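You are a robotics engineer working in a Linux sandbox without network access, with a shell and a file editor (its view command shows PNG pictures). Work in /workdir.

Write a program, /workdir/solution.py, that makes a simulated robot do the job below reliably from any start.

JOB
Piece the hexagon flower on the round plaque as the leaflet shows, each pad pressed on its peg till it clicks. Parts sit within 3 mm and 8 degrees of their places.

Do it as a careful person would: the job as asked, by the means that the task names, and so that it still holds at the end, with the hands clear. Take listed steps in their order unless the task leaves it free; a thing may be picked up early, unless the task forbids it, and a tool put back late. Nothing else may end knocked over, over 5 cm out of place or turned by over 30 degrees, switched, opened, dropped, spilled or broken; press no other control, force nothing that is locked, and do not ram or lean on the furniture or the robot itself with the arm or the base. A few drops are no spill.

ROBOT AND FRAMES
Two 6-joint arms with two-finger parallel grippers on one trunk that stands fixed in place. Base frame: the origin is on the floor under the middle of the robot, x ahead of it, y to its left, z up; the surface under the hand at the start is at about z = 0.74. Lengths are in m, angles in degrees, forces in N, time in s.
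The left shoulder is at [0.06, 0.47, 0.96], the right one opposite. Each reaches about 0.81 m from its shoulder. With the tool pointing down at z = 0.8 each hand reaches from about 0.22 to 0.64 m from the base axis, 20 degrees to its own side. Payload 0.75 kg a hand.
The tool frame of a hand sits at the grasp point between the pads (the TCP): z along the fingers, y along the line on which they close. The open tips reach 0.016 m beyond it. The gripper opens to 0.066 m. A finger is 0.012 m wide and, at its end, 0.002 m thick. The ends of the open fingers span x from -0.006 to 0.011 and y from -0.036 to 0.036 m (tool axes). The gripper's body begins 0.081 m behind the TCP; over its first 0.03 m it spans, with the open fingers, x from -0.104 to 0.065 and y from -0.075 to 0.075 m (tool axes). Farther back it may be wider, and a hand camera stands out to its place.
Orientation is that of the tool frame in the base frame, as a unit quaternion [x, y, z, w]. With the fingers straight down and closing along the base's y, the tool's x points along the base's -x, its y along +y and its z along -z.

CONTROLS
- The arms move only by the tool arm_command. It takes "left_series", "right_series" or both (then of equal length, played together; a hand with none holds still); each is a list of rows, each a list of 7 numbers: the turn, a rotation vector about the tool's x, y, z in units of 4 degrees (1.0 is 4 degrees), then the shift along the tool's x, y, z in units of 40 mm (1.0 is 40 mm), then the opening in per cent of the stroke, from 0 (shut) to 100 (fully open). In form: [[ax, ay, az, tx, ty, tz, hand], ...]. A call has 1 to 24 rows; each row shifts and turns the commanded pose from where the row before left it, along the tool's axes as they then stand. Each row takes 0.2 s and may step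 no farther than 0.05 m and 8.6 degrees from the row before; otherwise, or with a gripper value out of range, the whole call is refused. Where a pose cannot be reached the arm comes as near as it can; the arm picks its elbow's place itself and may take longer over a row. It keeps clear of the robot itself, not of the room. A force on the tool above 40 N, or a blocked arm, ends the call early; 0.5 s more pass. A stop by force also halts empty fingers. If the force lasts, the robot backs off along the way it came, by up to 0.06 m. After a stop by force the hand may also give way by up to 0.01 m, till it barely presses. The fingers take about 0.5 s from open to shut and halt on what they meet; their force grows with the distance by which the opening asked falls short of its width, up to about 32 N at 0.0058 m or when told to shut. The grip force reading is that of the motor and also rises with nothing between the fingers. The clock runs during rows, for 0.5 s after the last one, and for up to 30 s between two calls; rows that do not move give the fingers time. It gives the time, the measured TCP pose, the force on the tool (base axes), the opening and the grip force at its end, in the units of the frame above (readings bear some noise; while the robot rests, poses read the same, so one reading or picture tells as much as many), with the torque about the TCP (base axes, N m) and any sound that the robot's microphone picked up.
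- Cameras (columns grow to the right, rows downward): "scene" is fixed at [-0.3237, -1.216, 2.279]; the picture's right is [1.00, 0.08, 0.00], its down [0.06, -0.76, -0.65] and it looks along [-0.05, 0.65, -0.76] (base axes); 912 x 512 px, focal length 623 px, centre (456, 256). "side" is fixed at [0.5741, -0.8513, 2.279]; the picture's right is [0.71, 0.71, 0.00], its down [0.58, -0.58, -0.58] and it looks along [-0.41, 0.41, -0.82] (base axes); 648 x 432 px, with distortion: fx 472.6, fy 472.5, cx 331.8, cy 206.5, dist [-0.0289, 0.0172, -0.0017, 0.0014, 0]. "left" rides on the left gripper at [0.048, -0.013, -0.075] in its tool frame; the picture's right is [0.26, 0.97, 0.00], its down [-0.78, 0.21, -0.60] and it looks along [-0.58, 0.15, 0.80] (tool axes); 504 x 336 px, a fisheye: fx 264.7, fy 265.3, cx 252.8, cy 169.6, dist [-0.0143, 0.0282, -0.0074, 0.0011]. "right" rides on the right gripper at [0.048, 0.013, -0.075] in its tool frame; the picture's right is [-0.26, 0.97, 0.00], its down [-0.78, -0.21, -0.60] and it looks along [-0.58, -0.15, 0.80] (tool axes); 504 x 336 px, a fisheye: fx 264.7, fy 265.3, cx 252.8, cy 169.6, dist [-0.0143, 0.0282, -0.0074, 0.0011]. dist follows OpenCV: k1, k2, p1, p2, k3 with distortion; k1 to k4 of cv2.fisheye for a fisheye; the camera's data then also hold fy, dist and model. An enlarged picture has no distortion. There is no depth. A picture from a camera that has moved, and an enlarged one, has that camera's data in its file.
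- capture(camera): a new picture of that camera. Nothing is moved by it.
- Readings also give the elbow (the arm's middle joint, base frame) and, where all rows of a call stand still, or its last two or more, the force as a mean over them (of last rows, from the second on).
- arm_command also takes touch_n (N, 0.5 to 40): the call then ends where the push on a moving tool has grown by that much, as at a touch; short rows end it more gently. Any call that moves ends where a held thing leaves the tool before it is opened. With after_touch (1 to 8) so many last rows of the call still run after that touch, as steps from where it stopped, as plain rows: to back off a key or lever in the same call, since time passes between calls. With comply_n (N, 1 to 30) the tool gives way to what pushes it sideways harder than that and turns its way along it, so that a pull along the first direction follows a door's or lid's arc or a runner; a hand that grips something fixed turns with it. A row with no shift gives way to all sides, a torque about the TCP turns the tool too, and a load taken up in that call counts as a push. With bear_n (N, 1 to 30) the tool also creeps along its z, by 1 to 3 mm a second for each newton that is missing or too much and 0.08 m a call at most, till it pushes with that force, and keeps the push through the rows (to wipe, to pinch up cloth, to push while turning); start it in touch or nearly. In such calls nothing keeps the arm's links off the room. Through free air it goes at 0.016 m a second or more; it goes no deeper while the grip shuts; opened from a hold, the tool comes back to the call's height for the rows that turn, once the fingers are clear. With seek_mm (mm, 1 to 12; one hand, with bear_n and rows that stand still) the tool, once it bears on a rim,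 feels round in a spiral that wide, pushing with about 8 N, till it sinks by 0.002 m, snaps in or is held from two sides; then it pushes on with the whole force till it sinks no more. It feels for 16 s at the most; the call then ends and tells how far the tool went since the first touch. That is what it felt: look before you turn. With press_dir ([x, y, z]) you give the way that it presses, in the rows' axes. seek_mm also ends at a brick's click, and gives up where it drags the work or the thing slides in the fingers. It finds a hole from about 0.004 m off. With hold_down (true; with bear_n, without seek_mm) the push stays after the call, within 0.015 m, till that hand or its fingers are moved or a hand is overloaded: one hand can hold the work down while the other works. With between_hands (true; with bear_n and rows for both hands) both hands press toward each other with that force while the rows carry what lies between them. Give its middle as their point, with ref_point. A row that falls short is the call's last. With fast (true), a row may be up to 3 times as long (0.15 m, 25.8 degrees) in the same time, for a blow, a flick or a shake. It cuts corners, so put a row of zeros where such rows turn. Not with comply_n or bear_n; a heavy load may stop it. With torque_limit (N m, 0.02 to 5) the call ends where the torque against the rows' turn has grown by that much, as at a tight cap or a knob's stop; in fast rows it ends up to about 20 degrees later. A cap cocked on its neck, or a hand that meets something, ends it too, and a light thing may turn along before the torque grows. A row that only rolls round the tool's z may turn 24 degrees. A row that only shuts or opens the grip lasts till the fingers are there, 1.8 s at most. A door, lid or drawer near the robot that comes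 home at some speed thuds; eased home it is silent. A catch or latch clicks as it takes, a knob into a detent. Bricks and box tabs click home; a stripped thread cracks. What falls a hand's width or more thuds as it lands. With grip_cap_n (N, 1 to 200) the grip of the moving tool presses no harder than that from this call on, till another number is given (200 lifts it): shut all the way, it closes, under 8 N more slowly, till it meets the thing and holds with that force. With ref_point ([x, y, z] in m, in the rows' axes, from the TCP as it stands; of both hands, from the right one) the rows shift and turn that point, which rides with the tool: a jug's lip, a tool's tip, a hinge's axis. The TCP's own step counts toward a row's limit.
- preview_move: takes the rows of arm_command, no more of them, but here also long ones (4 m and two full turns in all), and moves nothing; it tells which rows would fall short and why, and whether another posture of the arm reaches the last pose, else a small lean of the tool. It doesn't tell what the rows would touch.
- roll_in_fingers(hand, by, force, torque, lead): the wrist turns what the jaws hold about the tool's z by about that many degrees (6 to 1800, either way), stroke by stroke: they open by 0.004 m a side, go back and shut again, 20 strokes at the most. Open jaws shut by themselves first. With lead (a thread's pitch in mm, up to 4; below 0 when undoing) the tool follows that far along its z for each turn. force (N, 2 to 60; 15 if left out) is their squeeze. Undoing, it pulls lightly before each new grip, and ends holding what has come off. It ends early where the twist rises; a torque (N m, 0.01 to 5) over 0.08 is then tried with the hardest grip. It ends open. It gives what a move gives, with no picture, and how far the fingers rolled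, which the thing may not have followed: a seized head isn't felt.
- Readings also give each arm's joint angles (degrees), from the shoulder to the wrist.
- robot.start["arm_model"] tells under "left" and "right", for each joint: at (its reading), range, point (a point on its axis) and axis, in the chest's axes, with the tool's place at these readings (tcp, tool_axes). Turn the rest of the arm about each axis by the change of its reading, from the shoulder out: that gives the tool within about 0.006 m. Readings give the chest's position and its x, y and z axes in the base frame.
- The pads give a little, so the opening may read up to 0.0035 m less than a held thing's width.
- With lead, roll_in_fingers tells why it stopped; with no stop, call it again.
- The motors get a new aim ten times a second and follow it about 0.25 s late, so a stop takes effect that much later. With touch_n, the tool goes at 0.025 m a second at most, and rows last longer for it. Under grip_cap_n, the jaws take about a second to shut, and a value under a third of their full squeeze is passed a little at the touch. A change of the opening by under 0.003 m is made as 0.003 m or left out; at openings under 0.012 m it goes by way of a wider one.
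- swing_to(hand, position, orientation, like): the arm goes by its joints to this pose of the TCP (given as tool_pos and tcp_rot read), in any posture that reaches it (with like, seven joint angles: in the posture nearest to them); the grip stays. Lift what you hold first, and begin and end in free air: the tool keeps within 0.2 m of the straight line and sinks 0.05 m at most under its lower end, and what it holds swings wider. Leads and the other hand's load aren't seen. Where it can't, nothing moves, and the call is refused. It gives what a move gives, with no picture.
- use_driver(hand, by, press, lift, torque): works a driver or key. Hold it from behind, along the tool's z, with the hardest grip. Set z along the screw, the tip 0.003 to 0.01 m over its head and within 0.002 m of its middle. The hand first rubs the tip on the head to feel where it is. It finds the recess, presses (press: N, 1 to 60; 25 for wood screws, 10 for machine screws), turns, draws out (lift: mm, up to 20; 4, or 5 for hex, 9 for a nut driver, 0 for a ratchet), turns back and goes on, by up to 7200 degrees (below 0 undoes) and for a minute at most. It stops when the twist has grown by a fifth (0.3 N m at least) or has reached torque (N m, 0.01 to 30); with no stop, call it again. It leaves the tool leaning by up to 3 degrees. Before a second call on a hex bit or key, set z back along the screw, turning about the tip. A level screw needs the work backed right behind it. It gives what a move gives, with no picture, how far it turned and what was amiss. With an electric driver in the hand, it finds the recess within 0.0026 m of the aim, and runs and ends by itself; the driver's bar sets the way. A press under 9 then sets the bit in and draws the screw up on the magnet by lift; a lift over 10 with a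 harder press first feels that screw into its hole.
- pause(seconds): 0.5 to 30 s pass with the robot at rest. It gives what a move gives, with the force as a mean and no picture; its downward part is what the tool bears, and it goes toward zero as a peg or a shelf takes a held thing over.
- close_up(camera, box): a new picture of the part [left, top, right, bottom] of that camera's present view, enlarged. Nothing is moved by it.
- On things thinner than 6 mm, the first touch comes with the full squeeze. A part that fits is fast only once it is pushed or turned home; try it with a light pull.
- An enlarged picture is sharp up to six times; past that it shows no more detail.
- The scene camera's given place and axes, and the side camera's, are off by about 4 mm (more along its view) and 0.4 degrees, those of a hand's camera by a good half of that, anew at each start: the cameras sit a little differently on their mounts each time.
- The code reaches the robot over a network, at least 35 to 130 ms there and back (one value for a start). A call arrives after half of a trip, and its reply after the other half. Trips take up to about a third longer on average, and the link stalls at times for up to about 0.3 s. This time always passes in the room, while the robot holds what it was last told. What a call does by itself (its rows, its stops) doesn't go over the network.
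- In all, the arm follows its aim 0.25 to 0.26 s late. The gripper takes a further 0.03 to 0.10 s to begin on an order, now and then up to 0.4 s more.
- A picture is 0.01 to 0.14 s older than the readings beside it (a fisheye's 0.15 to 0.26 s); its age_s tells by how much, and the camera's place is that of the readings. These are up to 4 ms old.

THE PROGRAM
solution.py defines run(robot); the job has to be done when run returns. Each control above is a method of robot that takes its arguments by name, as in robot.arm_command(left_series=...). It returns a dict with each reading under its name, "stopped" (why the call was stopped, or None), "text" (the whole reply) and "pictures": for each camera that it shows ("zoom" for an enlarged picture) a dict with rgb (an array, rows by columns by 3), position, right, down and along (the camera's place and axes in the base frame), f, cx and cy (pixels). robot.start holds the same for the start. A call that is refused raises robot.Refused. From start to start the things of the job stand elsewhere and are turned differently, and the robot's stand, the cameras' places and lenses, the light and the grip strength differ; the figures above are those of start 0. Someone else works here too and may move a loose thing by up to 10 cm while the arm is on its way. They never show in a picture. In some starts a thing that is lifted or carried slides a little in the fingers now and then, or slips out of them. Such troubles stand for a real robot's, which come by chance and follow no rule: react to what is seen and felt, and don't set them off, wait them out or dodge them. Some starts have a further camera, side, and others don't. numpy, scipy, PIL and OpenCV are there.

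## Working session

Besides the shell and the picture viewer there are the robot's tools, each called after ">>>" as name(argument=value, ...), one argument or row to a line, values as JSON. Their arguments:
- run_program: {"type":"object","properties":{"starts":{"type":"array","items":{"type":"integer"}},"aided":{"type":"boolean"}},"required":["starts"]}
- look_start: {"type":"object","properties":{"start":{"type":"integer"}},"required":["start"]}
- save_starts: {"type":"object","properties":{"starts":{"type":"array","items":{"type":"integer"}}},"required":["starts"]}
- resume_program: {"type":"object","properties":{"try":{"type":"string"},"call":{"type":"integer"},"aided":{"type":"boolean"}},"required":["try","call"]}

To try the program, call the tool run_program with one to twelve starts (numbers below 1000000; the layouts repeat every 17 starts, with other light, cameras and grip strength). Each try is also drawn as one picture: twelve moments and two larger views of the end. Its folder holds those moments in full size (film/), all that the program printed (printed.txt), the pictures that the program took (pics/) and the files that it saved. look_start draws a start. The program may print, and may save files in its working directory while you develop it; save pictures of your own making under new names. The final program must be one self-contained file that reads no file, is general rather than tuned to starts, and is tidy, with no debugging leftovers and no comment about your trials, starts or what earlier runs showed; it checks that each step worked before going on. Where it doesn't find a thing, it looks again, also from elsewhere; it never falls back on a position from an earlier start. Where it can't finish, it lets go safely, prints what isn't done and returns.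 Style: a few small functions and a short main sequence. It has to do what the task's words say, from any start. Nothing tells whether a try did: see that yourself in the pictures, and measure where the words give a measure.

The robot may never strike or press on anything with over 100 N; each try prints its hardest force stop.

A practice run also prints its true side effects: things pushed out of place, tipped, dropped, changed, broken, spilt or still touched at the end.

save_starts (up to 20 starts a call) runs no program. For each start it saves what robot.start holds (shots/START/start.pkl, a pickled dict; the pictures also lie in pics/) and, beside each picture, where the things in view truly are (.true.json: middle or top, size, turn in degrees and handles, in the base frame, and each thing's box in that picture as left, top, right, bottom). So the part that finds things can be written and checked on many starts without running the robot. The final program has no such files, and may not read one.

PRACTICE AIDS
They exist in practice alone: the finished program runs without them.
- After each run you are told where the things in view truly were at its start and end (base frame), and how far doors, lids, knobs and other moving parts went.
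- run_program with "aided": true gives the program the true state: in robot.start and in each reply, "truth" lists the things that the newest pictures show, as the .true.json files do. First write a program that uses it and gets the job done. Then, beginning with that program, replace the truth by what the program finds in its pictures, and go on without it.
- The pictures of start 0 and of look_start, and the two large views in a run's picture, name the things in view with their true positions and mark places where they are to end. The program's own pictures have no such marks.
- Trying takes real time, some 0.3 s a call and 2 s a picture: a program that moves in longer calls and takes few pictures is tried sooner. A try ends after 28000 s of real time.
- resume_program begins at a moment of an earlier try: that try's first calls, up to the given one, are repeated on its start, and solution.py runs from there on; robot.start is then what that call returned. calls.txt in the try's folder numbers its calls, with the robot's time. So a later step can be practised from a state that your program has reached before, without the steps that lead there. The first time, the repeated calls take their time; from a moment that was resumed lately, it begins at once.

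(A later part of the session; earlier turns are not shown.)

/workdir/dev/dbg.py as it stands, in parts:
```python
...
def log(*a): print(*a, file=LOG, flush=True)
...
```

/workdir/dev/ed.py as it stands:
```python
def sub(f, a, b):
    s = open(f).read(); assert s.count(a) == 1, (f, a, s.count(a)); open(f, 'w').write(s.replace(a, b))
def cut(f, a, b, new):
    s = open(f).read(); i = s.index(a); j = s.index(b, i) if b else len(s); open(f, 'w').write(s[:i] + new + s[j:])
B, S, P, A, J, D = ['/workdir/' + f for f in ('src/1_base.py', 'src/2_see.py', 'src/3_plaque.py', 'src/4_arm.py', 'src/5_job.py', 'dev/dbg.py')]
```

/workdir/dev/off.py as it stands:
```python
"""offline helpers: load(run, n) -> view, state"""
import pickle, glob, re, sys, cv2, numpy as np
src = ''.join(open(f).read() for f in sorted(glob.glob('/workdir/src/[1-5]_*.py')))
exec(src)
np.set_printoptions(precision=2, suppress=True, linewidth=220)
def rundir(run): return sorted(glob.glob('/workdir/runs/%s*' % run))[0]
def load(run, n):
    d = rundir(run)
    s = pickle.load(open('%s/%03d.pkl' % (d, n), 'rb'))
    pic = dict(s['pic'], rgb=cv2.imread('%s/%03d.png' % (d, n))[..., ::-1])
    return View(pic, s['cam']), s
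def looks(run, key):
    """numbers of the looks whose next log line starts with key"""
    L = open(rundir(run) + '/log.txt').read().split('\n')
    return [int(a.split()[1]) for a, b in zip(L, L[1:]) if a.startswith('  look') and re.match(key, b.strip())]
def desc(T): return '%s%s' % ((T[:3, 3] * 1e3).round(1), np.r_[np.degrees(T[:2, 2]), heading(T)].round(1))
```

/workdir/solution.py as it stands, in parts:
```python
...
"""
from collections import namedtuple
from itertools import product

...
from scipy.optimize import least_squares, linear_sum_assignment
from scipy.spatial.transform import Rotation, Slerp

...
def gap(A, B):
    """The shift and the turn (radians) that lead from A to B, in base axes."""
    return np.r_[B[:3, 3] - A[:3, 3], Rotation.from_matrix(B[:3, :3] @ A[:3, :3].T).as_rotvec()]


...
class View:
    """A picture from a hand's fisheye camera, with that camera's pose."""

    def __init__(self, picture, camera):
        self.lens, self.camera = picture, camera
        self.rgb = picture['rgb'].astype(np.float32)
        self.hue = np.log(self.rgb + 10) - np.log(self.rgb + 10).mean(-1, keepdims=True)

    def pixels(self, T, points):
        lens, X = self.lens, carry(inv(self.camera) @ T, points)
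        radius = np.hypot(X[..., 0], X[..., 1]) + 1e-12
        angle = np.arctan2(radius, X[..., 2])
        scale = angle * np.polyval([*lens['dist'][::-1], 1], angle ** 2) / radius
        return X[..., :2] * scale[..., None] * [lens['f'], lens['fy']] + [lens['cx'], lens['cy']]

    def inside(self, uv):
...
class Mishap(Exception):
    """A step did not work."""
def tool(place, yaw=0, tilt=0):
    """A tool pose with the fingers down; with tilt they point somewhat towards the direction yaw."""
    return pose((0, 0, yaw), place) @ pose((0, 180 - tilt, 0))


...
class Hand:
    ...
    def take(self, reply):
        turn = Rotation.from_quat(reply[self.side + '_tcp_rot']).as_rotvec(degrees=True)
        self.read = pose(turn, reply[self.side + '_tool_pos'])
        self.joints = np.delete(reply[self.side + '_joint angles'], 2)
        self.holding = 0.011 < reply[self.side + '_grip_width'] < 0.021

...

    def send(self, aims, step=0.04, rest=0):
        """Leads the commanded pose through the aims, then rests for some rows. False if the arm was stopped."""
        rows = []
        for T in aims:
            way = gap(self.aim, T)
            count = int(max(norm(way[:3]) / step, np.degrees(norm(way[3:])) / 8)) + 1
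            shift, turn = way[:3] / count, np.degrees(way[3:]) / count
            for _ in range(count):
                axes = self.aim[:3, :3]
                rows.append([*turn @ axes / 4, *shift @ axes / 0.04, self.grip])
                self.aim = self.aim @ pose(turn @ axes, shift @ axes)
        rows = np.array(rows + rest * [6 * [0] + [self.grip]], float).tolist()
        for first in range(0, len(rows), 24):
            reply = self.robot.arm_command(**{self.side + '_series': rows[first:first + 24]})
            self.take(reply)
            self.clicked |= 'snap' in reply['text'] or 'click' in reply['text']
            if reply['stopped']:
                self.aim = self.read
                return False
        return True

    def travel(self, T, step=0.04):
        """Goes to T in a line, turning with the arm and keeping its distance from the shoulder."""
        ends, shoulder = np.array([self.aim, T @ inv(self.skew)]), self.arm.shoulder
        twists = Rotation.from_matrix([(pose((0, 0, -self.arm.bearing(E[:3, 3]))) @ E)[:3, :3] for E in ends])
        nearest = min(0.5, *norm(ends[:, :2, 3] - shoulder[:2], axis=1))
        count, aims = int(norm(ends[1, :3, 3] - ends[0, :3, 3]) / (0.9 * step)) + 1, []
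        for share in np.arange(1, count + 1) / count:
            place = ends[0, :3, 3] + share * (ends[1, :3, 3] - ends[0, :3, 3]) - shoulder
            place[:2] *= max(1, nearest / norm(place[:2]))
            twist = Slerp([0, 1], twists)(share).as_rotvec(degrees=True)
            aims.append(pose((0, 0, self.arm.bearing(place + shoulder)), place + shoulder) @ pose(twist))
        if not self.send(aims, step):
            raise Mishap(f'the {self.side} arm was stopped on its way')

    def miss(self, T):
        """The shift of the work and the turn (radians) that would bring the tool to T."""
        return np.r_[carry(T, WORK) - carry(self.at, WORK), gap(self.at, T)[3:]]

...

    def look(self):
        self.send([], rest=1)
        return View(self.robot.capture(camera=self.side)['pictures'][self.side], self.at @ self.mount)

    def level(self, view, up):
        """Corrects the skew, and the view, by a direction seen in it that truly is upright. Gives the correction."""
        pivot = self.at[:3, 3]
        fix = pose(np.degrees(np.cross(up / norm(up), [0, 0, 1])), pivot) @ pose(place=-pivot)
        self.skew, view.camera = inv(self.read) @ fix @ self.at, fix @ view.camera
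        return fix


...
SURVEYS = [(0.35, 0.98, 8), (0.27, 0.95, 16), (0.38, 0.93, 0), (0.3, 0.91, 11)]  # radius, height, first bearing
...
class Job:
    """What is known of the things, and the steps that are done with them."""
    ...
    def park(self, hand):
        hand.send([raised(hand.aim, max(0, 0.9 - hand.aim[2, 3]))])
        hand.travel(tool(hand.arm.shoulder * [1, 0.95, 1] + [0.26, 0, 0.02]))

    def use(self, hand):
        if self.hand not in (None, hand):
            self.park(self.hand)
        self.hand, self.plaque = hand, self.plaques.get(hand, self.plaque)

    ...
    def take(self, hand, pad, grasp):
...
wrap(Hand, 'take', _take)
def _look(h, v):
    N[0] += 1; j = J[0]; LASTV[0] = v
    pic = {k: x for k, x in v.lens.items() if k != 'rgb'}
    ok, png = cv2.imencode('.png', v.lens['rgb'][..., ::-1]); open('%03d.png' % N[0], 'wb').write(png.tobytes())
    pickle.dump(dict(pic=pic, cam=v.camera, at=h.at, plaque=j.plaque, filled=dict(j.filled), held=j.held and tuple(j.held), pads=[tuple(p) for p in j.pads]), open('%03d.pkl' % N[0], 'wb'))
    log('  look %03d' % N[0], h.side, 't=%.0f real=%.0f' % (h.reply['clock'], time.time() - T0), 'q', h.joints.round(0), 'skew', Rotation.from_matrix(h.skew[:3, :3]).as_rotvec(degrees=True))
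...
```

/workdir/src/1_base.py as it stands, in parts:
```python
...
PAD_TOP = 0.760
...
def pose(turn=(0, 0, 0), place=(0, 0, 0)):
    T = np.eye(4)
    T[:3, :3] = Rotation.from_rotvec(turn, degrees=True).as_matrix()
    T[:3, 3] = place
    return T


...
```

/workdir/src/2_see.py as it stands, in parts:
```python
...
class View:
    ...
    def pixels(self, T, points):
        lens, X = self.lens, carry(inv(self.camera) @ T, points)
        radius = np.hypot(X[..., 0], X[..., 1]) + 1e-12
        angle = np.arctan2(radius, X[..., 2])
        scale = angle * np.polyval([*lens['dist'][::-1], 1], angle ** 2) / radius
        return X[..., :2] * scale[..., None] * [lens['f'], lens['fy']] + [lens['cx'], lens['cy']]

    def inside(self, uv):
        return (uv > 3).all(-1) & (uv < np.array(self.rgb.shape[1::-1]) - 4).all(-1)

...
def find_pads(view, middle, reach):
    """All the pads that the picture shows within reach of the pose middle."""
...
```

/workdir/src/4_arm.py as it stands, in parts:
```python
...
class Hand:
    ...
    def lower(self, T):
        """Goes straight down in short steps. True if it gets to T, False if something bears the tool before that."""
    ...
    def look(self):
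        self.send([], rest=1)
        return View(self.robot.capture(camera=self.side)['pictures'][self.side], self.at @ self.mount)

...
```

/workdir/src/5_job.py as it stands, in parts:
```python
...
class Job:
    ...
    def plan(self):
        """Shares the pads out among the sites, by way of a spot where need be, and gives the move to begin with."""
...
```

```bash
cd /workdir; cat > dev/press.py <<'EOF'
"""press.py RUN..: one line per press: hand, shoulder, trace, result, plaque shift at the next look"""
import sys, re, glob, numpy as np
num = lambda s: [float(x) for x in re.findall(r'-?\d+\.?\d*', s)]
for run in sys.argv[1:]:
    L = open(sorted(glob.glob('/workdir/runs/%s*' % run))[0] + '/log.txt').read().split('\n')
    print('==', run); last = {}
    for i, l in enumerate(L):
        if l.startswith('  look'): look = l
        if l.startswith('    plaque') and 'UNSEEN' not in l: last['before'] = num(l)
        if l.startswith('PLAN'): plan = l
        if l.startswith('      lower'): lower = l
        if l.startswith('    PRESS'):
            nxt = next((m for m in L[i:] if m.startswith('    plaque')), None)
            befores = [num(m) for m in L[i - 9:i] if m.startswith('      before')]
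            d = np.array(num(nxt)[:6]) - last['before'][:6] if nxt else np.zeros(6)
            print(look.split()[1], look.split()[2][0], 'q2', num(look.split('q')[1])[1], 'tilt', plan.split('tilt')[1].split()[0], 'site', plan.split('site')[1].split()[0], l.split()[1][0], 'low', lower.split()[-1], 'N', befores[-1][0] if befores else '-', 'end', num(l), 'plq', d[[0, 1, 2, 5]].round(1))
EOF
python3 dev/press.py 011_start10 011_start4
```

```text
== 011_start10
044 l q2 52.0 tilt 15 site 0 T low 0.5,1.7 N 21.0 end [-0.4, 0.3, -0.1] plq [-0.1 -0.3 -0.2  0. ]
049 l q2 49.0 tilt 8 site 1 T low 1.0,0.7 N 15.0 end [0.3, -0.1, -0.4] plq [ 0.4  0.2 -0.4 -0.1]
054 l q2 51.0 tilt 0 site 2 T low 0.4,2.1 N 15.0 end [-0.4, -0.2, -0.0] plq [-0.7  0.2 -0.1  0. ]
059 l q2 49.0 tilt 15 site 4 T low 0.7,1.3 N 15.0 end [0.1, -0.0, 0.1] plq [ 0.5  0.2 -0.1  0.1]
064 r q2 54.0 tilt 15 site 3 F low 1.1,3.7 N - end [0.4, 1.0, 3.7] plq [-3.8 -3.4 -0.1 -0.4]
066 r q2 51.0 tilt 15 site 3 T low 0.9,2.8 N 26.0 end [-1.1, -1.5, -0.6] plq [-2.2  0.1  0.  -0.1]
071 r q2 54.0 tilt 26 site 5 F low 1.4,5.3 N - end [0.6, 1.3, 5.3] plq [-4.4 -1.1  0.  -1.1]
073 r q2 54.0 tilt 26 site 5 T low 0.8,2.2 N 21.0 end [-0.9, -0.5, -0.1] plq [-1.9  1.8  0.1 -0.1]
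078 l q2 49.0 tilt 31 site 6 T low 0.1,1.7 N 21.0 end [-1.0, 0.6, -0.2] plq [-0.1  1.3  0.1 -0.1]
083 l q2 50.0 tilt 0 site 9 T low 0.5,0.4 N 15.0 end [0.3, 0.1, -0.6] plq [-0.6  0.  -0.6 -0.1]
088 r q2 50.0 tilt 10 site 8 F low 1.9,8.2 N - end [1.2, 1.4, 8.2] plq [-4.2 -3.6 -0.1  0.4]
090 r q2 51.0 tilt 10 site 8 T low 0.8,1.1 N 21.0 end [-0.1, -0.1, -0.4] plq [-0.8 -0.2 -0.1 -0.3]
095 r q2 52.0 tilt 15 site 10 T low 0.9,0.6 N 15.0 end [0.4, 0.1, -0.7] plq [ 0.5  0.7 -0.3 -0.1]
100 l q2 53.0 tilt 21 site 11 T low 0.7,2.6 N 21.0 end [-1.0, 1.2, -1.9] plq [-0.1  1.1 -0.5  0.4]
105 r q2 59.0 tilt 21 site 7 F low 1.5,4.5 N - end [0.4, 1.4, 4.5] plq [-3.  -2.1 -0.2  2. ]
107 r q2 57.0 tilt 21 site 7 T low 0.7,1.7 N 26.0 end [-0.9, -1.5, -0.2] plq [-1.1 -0.2  0.1  0.2]
112 r q2 61.0 tilt 26 site 12 T low 0.4,2.7 N 21.0 end [-1.5, -1.4, -0.2] plq [-1.3  0.1  0.2  0. ]
117 l q2 46.0 tilt 0 site 13 F low 1.5,5.0 N - end [0.5, -1.4, 5.0] plq [-0.5  0.5  0.2 -0.3]
119 l q2 44.0 tilt 0 site 13 T low 1.1,0.7 N 15.0 end [0.1, 0.7, -0.3] plq [ 0.   0.2  0.2 -0.1]
124 l q2 40.0 tilt 0 site 14 F low 1.1,5.3 N - end [1.1, -0.3, 5.3] plq [-0.1  0.  -0.2 -0.1]
126 l q2 41.0 tilt 0 site 14 T low 0.3,1.8 N 15.0 end [-0.1, -0.1, 0.6] plq [-0.7 -0.1 -0.2 -0.2]
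131 r q2 52.0 tilt 0 site 15 T low 0.4,2.0 N 21.0 end [0.0, 0.2, -0.4] plq [ 0.4  0.2 -0.2 -0.3]
136 l q2 54.0 tilt 8 site 16 T low 0.5,1.2 N 15.0 end [-0.1, 0.1, -0.2] plq [-0.1  0.2 -0.3  0. ]
141 r q2 58.0 tilt 15 site 17 T low 0.5,1.9 N 21.0 end [-0.2, -0.1, -0.2] plq [ 0.4  0.3  0.  -0.2]
146 l q2 56.0 tilt 31 site 18 T low 0.9,1.3 N 21.0 end [-1.0, -0.1, -0.7] plq [ 0.5  1.2 -0.5  0.1]
== 011_start4
018 l q2 51.0 tilt 8 site 0 F low 2.2,6.0 N - end [1.8, -1.2, 6.0] plq [-1.3  0.7 -0.2  0. ]
020 l q2 52.0 tilt 8 site 0 F low 0.5,4.3 N - end [0.3, -0.4, 4.3] plq [-1.7  1.8 -0.3  0.1]
022 l q2 50.0 tilt 8 site 0 T low 0.5,1.4 N 21.0 end [-0.3, -0.1, -0.0] plq [-0.6  0.  -0.1 -0.1]
027 l q2 48.0 tilt 0 site 4 T low 0.4,2.0 N 21.0 end [-0.1, 0.2, -0.1] plq [-0.1  0.1 -0.2  0. ]
032 l q2 56.0 tilt 8 site 6 T low 0.2,2.8 N 21.0 end [0.2, -0.0, -0.7] plq [-0.5  0.  -0.2  0. ]
037 l q2 46.0 tilt 0 site 2 T low 0.4,2.1 N 21.0 end [0.4, -0.1, -0.3] plq [ 0.2  0.2 -0.5  0.1]
058 r q2 51.0 tilt 8 site 3 F low 0.6,3.9 N - end [0.3, 0.5, 3.9] plq [ 0.3  0.2 -0.1 -0.2]
060 r q2 51.0 tilt 8 site 3 T low 0.7,1.4 N 21.0 end [-0.3, -0.3, -0.3] plq [ 0.3 -0.2  0.2 -0.2]
065 r q2 49.0 tilt 8 site 1 T low 0.7,1.7 N 21.0 end [0.0, 0.5, -0.9] plq [ 0.5  0.2 -0.2 -0.3]
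070 r q2 53.0 tilt 21 site 5 T low 1.1,1.4 N 15.0 end [-0.8, 0.4, -0.1] plq [-0.7  1.6  0.1  0.1]
075 l q2 52.0 tilt 0 site 11 F low 0.7,3.4 N - end [0.4, -0.5, 3.4] plq [-2.   1.2  0.2  0.7]
077 l q2 52.0 tilt 0 site 11 T low 0.6,1.8 N 21.0 end [-0.2, -0.1, -0.1] plq [-0.4 -0.4 -0.1  0.1]
082 r q2 48.0 tilt 0 site 8 T low 0.5,0.8 N 15.0 end [-0.1, 0.3, -0.6] plq [ 0.8 -0.9 -0.1 -0.7]
088 r q2 53.0 tilt 8 site 7 T low 1.0,2.4 N 21.0 end [-0.8, -0.4, 0.5] plq [ 0.2 -0.1  0.7 -0.2]
093 r q2 48.0 tilt 15 site 10 F low 1.5,3.8 N - end [0.5, 1.4, 3.8] plq [-1.2 -2.6  0.1 -1.8]
095 r q2 51.0 tilt 15 site 10 F low 1.8,6.5 N - end [0.4, 1.8, 6.5] plq [-2.1  2.4  1.2  0.5]
097 r q2 47.0 tilt 15 site 10 T low 0.8,1.0 N 15.0 end [-0.8, 0.1, -0.7] plq [ 0.6  1.3 -0.1 -0.2]
102 r q2 61.0 tilt 26 site 9 T low 0.8,2.4 N 21.0 end [-0.2, -0.9, 0.4] plq [-0.4  0.8 -0.2  0. ]
```

```bash
cd /workdir; ls shots/1/pics; python3 - <<'EOF'
import json,glob
names=set()
for f in glob.glob('/workdir/shots/*/pics/*.true.json'):
    d=json.load(open(f))
    for t in (d if isinstance(d,list) else d.get('things',[])):
        if t['name'] not in names: names.add(t['name']); print(f,t)
EOF
python3 - <<'EOF'
import cv2
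a=cv2.imread('/workdir/shots/1/pics/000_scene.png'); b=cv2.imread('/workdir/shots/0/pics/000_side.png')
cv2.imwrite('/workdir/v/a.png', cv2.resize(a[100:400,350:800],None,fx=3,fy=3,interpolation=cv2.INTER_CUBIC))
EOF
```

```text
000_left.json
000_left.png
000_left.true.json
000_right.json
000_right.png
000_right.true.json
000_scene.json
000_scene.png
000_scene.true.json
000_side.json
000_side.png
000_side.true.json
/workdir/shots/3/pics/000_side.true.json {'name': 'round plaque', 'centre': [0.452, -0.017, 0.751], 'size': [0.26, 0.26, 0.022], 'yaw': 5.0, 'tilt': 0, 'foot_top_z': [0.74, 0.762], 'box': [424, 245, 500, 312]}
/workdir/shots/3/pics/000_side.true.json {'name': 'hexagon pad', 'centre': [0.285, 0.206, 0.761], 'size': [0.046, 0.053, 0.026], 'yaw': -90.0, 'tilt': 0, 'foot_top_z': [0.748, 0.773], 'box': [456, 211, 466, 221]}
```

View /workdir/v/a.png

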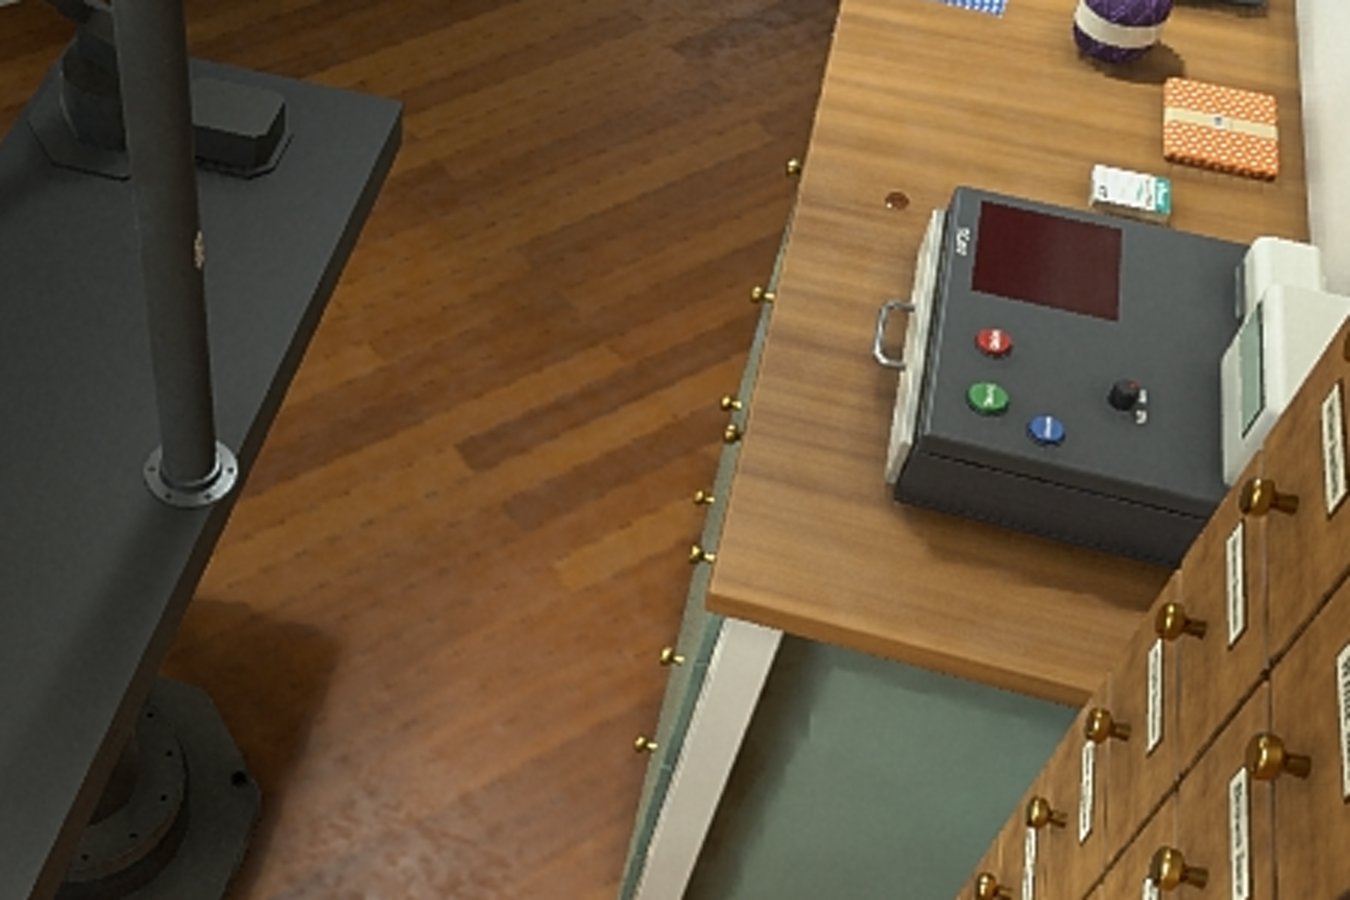

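```bash
cd /workdir; python3 - <<'EOF'
import cv2, numpy as np
a=cv2.imread('/workdir/shots/1/pics/000_scene.png'); b=cv2.imread('/workdir/shots/1/pics/000_side.png')
b=cv2.resize(b,(768,512))
cv2.imwrite('/workdir/v/a.png', np.hstack([a,b]))
EOF
cat shots/1/pics/000_side.json shots/1/pics/000_scene.json
```

```text
{"position": [0.6106, -0.3069, 2.0872], "right": [0.4695, 0.8829, 0.0], "down": [0.757, -0.4025, -0.5147], "along": [-0.4544, 0.2416, -0.8574], "f": 333.5, "cx": 331.8, "cy": 206.5, "fy": 333.4, "dist": [-0.0289, 0.0172, -0.0017, 0.0014, 0], "model": "radial", "age_s": 0.043}{"position": [-0.6371, 0.9306, 2.0873], "right": [-0.9476, -0.3194, 0.0], "down": [-0.2478, 0.7353, -0.6308], "along": [0.2015, -0.5978, -0.7759], "f": 560.7, "cx": 456.0, "cy": 256.0, "age_s": 0.041}
```

View /workdir/v/a.png

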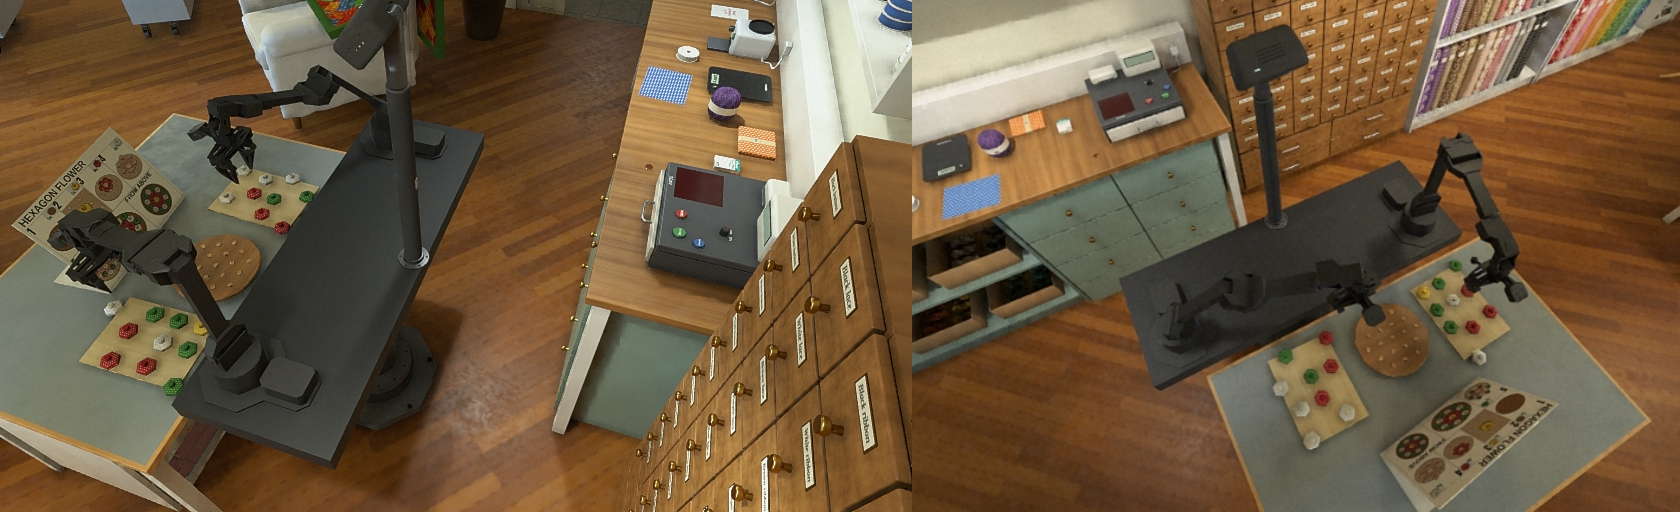

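```bash
cd /workdir; export OMP_NUM_THREADS=1 OPENBLAS_NUM_THREADS=1; cat > /tmp/far.py <<'EOF'
exec(open('/workdir/dev/off.py').read())
import json
for st in sys.argv[1:]:
    run='011_start'+st
    L=open(rundir(run)+'/log.txt').read().split('\n')
    i0=[i for i,l in enumerate(L) if 'no white pad' in l][0]
    ns=[int(l.split()[1]) for l in L[i0:] if l.startswith('  look') and 'left' in l][:28]
    guess={'1':(0.575,0.385),'4':(0.60,0.30),'11':(0.61,0.33),'16':(0.6,0.3)}[st]
    out=[]
    for n in ns:
        v,s=load(run,n)
        m=pose(place=(*guess,PAD_TOP))
        if not v.inside(v.pixels(m,[0,0,0])): continue
        for p in find_pads(v,m,0.09):
            if p.colour=='white': out.append('%d:%.0f %s'%(n,p.score,desc(p.pose)))
    print(st,*out,sep='\n   ')
EOF
(python3 /tmp/far.py 1 4 > /tmp/a.txt & python3 /tmp/far.py 11 16 > /tmp/b.txt; wait); cat /tmp/a.txt /tmp/b.txt; ls runs/003_start0/pics | head -20; ls runs/002_start0/pics | head
```

```text
1
   109:20 [576.  383.5 759.6][10.1  1.6 88. ]
   110:22 [572.8 388.6 758.3][ 10.9   0.7 -92. ]
   114:14 [594.2 383.9 747.4][ 3.2 -5.5 33.6]
   116:15 [574.3 388.5 757.8][10.4  1.3 87.7]
   117:18 [573.9 391.1 758.3][ 9.9  0.7 87.9]
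   135:15 [572.8 387.9 758.2][10.3  1.1 87.9]
   137:21 [571.5 384.3 757.7][ 12.    1.4 -92.1]
   138:16 [572.8 389.2 757.4][10.   1.4 87.5]
   144:18 [574.2 388.  758.9][ 11.    1.6 -92.5]
   145:17 [574.9 388.8 758.8][10.3  1.4 87.8]
4
11
   130:13 [613.1 303.6 759.5][13.3  2.1 41.4]
   131:16 [614.3 305.3 762.2][12.7  2.6 41.4]
   158:19 [609.9 303.9 755.5][13.7  2.  41.4]
16
000_left.json
000_left.png
000_right.json
000_right.png
000_scene.json
000_scene.png
000_side.json
000_side.png
054_left.json
054_left.png
055_zoom.json
055_zoom.png
057_left.json
057_left.png
058_zoom.json
058_zoom.png
060_left.json
060_left.png
061_zoom.json
061_zoom.png
000_left.json
000_left.png
000_right.json
000_right.png
000_scene.json
000_scene.png
000_side.json
000_side.png
003_right.json
003_right.png
```

```bash
cd /workdir; cat runs/003_start0/pics/055_zoom.json; echo; cat runs/003_start0/pics/054_left.json; echo; grep -n -i close_up runs/003_start0/solution.py runs/003_start0/calls.txt | head -5; python3 - <<'EOF'
import cv2, numpy as np
a=cv2.imread('/workdir/runs/003_start0/pics/054_left.png'); b=cv2.imread('/workdir/runs/003_start0/pics/055_zoom.png')
a=cv2.resize(a,None,fx=1.5,fy=1.5,interpolation=cv2.INTER_CUBIC)
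print(b.shape)
cv2.imwrite('/workdir/v/a.png', np.hstack([a,cv2.resize(b,(504*b.shape[1]//b.shape[0],504))]))
EOF
```

```text
{"position": [0.3825, 0.1153, 1.0242], "right": [-0.2552, 0.9668, 0.0077], "down": [0.7756, 0.2, 0.5987], "along": [0.5773, 0.1588, -0.801], "f": 560.2, "cx": 254.0, "cy": 383.2, "age_s": 0.194}
{"position": [0.3825, 0.1153, 1.0242], "right": [-0.2552, 0.9668, 0.0077], "down": [0.7756, 0.2, 0.5987], "along": [0.5773, 0.1588, -0.801], "f": 264.7, "cx": 252.8, "cy": 169.6, "fy": 265.3, "dist": [-0.0143, 0.0282, -0.0074, 0.0011], "model": "fisheye", "age_s": 0.204}
runs/003_start0/solution.py:35:        r=s.robot.close_up(camera=s.side,box=box) if box else s.robot.capture(camera=s.side)
runs/003_start0/calls.txt:48:48 38.7 s close_up
runs/003_start0/calls.txt:51:51 40.0 s close_up
runs/003_start0/calls.txt:54:54 41.4 s close_up
runs/003_start0/calls.txt:57:57 42.5 s close_up
(504, 504, 3)
```

View /workdir/v/a.png

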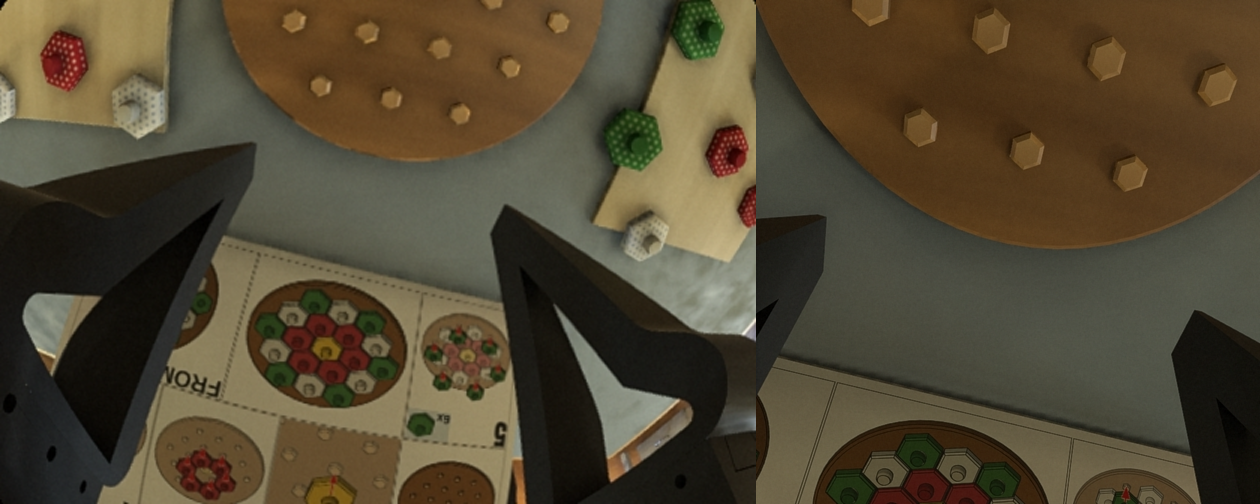

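```bash
cd /workdir; cp -r src /tmp/src_011; python3 - <<'EOF'
exec(open('/workdir/dev/ed.py').read())
sub(B, "import Rotation, Slerp", "import Rotation")
sub(S, '''"""A picture from a hand's fisheye camera, with that camera's pose."""''', '''"""A picture from a hand's camera (a fisheye, or an enlarged part without distortion), with that camera's pose."""''')
sub(S, '''        scale = angle * np.polyval([*lens['dist'][::-1], 1], angle ** 2) / radius
        return X[..., :2] * scale[..., None] * [lens['f'], lens['fy']] + [lens['cx'], lens['cy']]
''', '''        bent = angle * np.polyval([*lens['dist'][::-1], 1], angle ** 2) if 'dist' in lens else np.tan(angle.clip(0, 1.5))
        return X[..., :2] * (bent / radius)[..., None] * [lens['f'], lens.get('fy', lens['f'])] + [lens['cx'], lens['cy']]
''')
sub(A, "            if reply['stopped']:\n", "            if reply['stopped'] or 'out of reach' in reply['text']:\n")
cut(A, "    def travel(self", "    def miss(self", '''    def travel(self, T, step=0.04):
        """Goes to T in a line, turning with the arm, never rolling round the back, and keeping off the shoulder."""
        ends, shoulder = np.array([self.aim, T @ inv(self.skew)]), self.arm.shoulder
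        places = ends[:, :3, 3] - shoulder
        twists = np.degrees([gap(np.eye(4), inv(tool((0, 0, 0), self.arm.bearing(E[:3, 3]))) @ E)[3:] for E in ends])
        nearest = min(0.5, *norm(places[:, :2], axis=1))
        count, aims = int(max(norm(places[1] - places[0]) / (0.9 * step), norm(twists[1] - twists[0]) / 45)) + 1, []
        for share in np.arange(1, count + 1) / count:
            place, twist = [1 - share, share] @ places, [1 - share, share] @ twists
            place[:2] *= max(1, nearest / norm(place[:2]))
            aims.append(tool(place + shoulder, self.arm.bearing(place + shoulder)) @ pose(twist))
        if not self.send(aims, step):
            raise Mishap(f'the {self.side} arm was stopped on its way')

''')
cut(A, "    def look(self", "    def level(self", '''    def look(self, box=None):
        self.send([], rest=1)
        reply = self.robot.close_up(camera=self.side, box=box) if box else self.robot.capture(camera=self.side)
        return View(reply['pictures']['zoom' if box else self.side], self.at @ self.mount)

''')
sub(D, "def _look(h, v):", "def _look(h, v, *a):")
EOF
cat mk.sh; cat > dev/e_survey.py <<'EOF'

def run(robot):
    job = Job(robot)
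    for hand in job.hands:
        job.park(hand)
    far, height, first = SURVEYS[0]
    for hand in job.hands:
        job.use(hand)
        for radius, bearing in [(0.24, first - 8)] + [(far, bearing) for bearing in range(first, -76, -16)]:
            turned = pose((0, 0, bearing * np.sign(hand.arm.shoulder[1])), hand.arm.shoulder * [1, 1, 0])
            hand.travel(turned @ tool((radius, 0, height), 0, -22))
            hand.look(); hand.look([142, 116, 362, 336])
EOF
./mk.sh dbg; cat dev/e_survey.py >> solution.py; python3 -c "
exec(open('/workdir/dev/off.py').read())
print(tool((1,2,3),30)@pose((0,10,0))); print(tool((1,2,3),30,-10))"
```

```text
#!/bin/bash
cd /workdir; cat src/[1-5]_*.py > solution.py; [ "$1" = dbg ] && cat dev/dbg.py >> solution.py; python3 -m py_compile solution.py && wc -l solution.py
1040 solution.py
[[-0.85 -0.5  -0.15  1.  ]
 [-0.49  0.87 -0.09  2.  ]
 [ 0.17  0.   -0.98  3.  ]
 [ 0.    0.    0.    1.  ]]
[[-0.85 -0.5  -0.15  1.  ]
 [-0.49  0.87 -0.09  2.  ]
 [ 0.17  0.   -0.98  3.  ]
 [ 0.    0.    0.    1.  ]]
```

```bash
cd /workdir; grep -h -o "out of reach[^]]*" runs/*/log.txt | sed 's/[0-9.]\+/N/g' | sort | uniq -c; grep -h -o "stopped in[^]]*" runs/*/log.txt | sed 's/[0-9.]\+/N/g' | sort | uniq -c; python3 - <<'EOF'
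exec(open('/workdir/dev/ed.py').read())
sub(B, "from collections import namedtuple\n", "import re\nfrom collections import namedtuple\n")
cut(A, "    def send(self", "    def travel(self", '''    def send(self, aims, step=0.04, rest=0):
        """Leads the commanded pose through the aims, then rests for some rows. False if the arm did not get through."""
        path = [self.aim]
        for T in aims:
            way = gap(path[-1], T)
            count = int(max(norm(way[:3]) / step, np.degrees(norm(way[3:])) / 8)) + 1
            for _ in range(count):
                axes = path[-1][:3, :3]
                path.append(path[-1] @ pose(np.degrees(way[3:]) @ axes / count, way[:3] @ axes / count))
        path += rest * path[-1:]
        ways = [gap(np.eye(4), inv(A) @ B) for A, B in zip(path, path[1:])]
        rows = [np.r_[np.degrees(way[3:]) / 4, way[:3] / 0.04, self.grip].tolist() for way in ways]
        for first in range(0, len(rows), 24):
            reply = self.robot.arm_command(**{self.side + '_series': rows[first:first + 24]})
            self.take(reply)
            self.clicked |= 'snap' in reply['text'] or 'click' in reply['text']
            short = re.search(r'out of reach\\D*(\\d+)', reply['text'])
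            if reply['stopped'] or short:
                self.aim = self.read if reply['stopped'] else path[first + int(short[1])]
                return False
        self.aim = path[-1]
        return True

''')
EOF
./mk.sh dbg; cat dev/e_survey.py >> solution.py
```

```text
      1 out of reach') pic N width N
      9 out of reach, approached as far as the arm can: row N (row N: joint N at its end (N is at the shoulder); short by N m and N degrees)'
      1 out of reach, approached as far as the arm can: row N (row N: joint N at its end (N is at the shoulder); short by N m and N degrees)', 'stopped in row N (right hand): the force on the tool passed its limit at N N (the readings are from after the stop); the commanded pose is now the measured one'
      5 stopped in row N (right hand): the force on the tool passed its limit at N N (the readings are from after the stop); the commanded pose is now the measured one'
1043 solution.py
```

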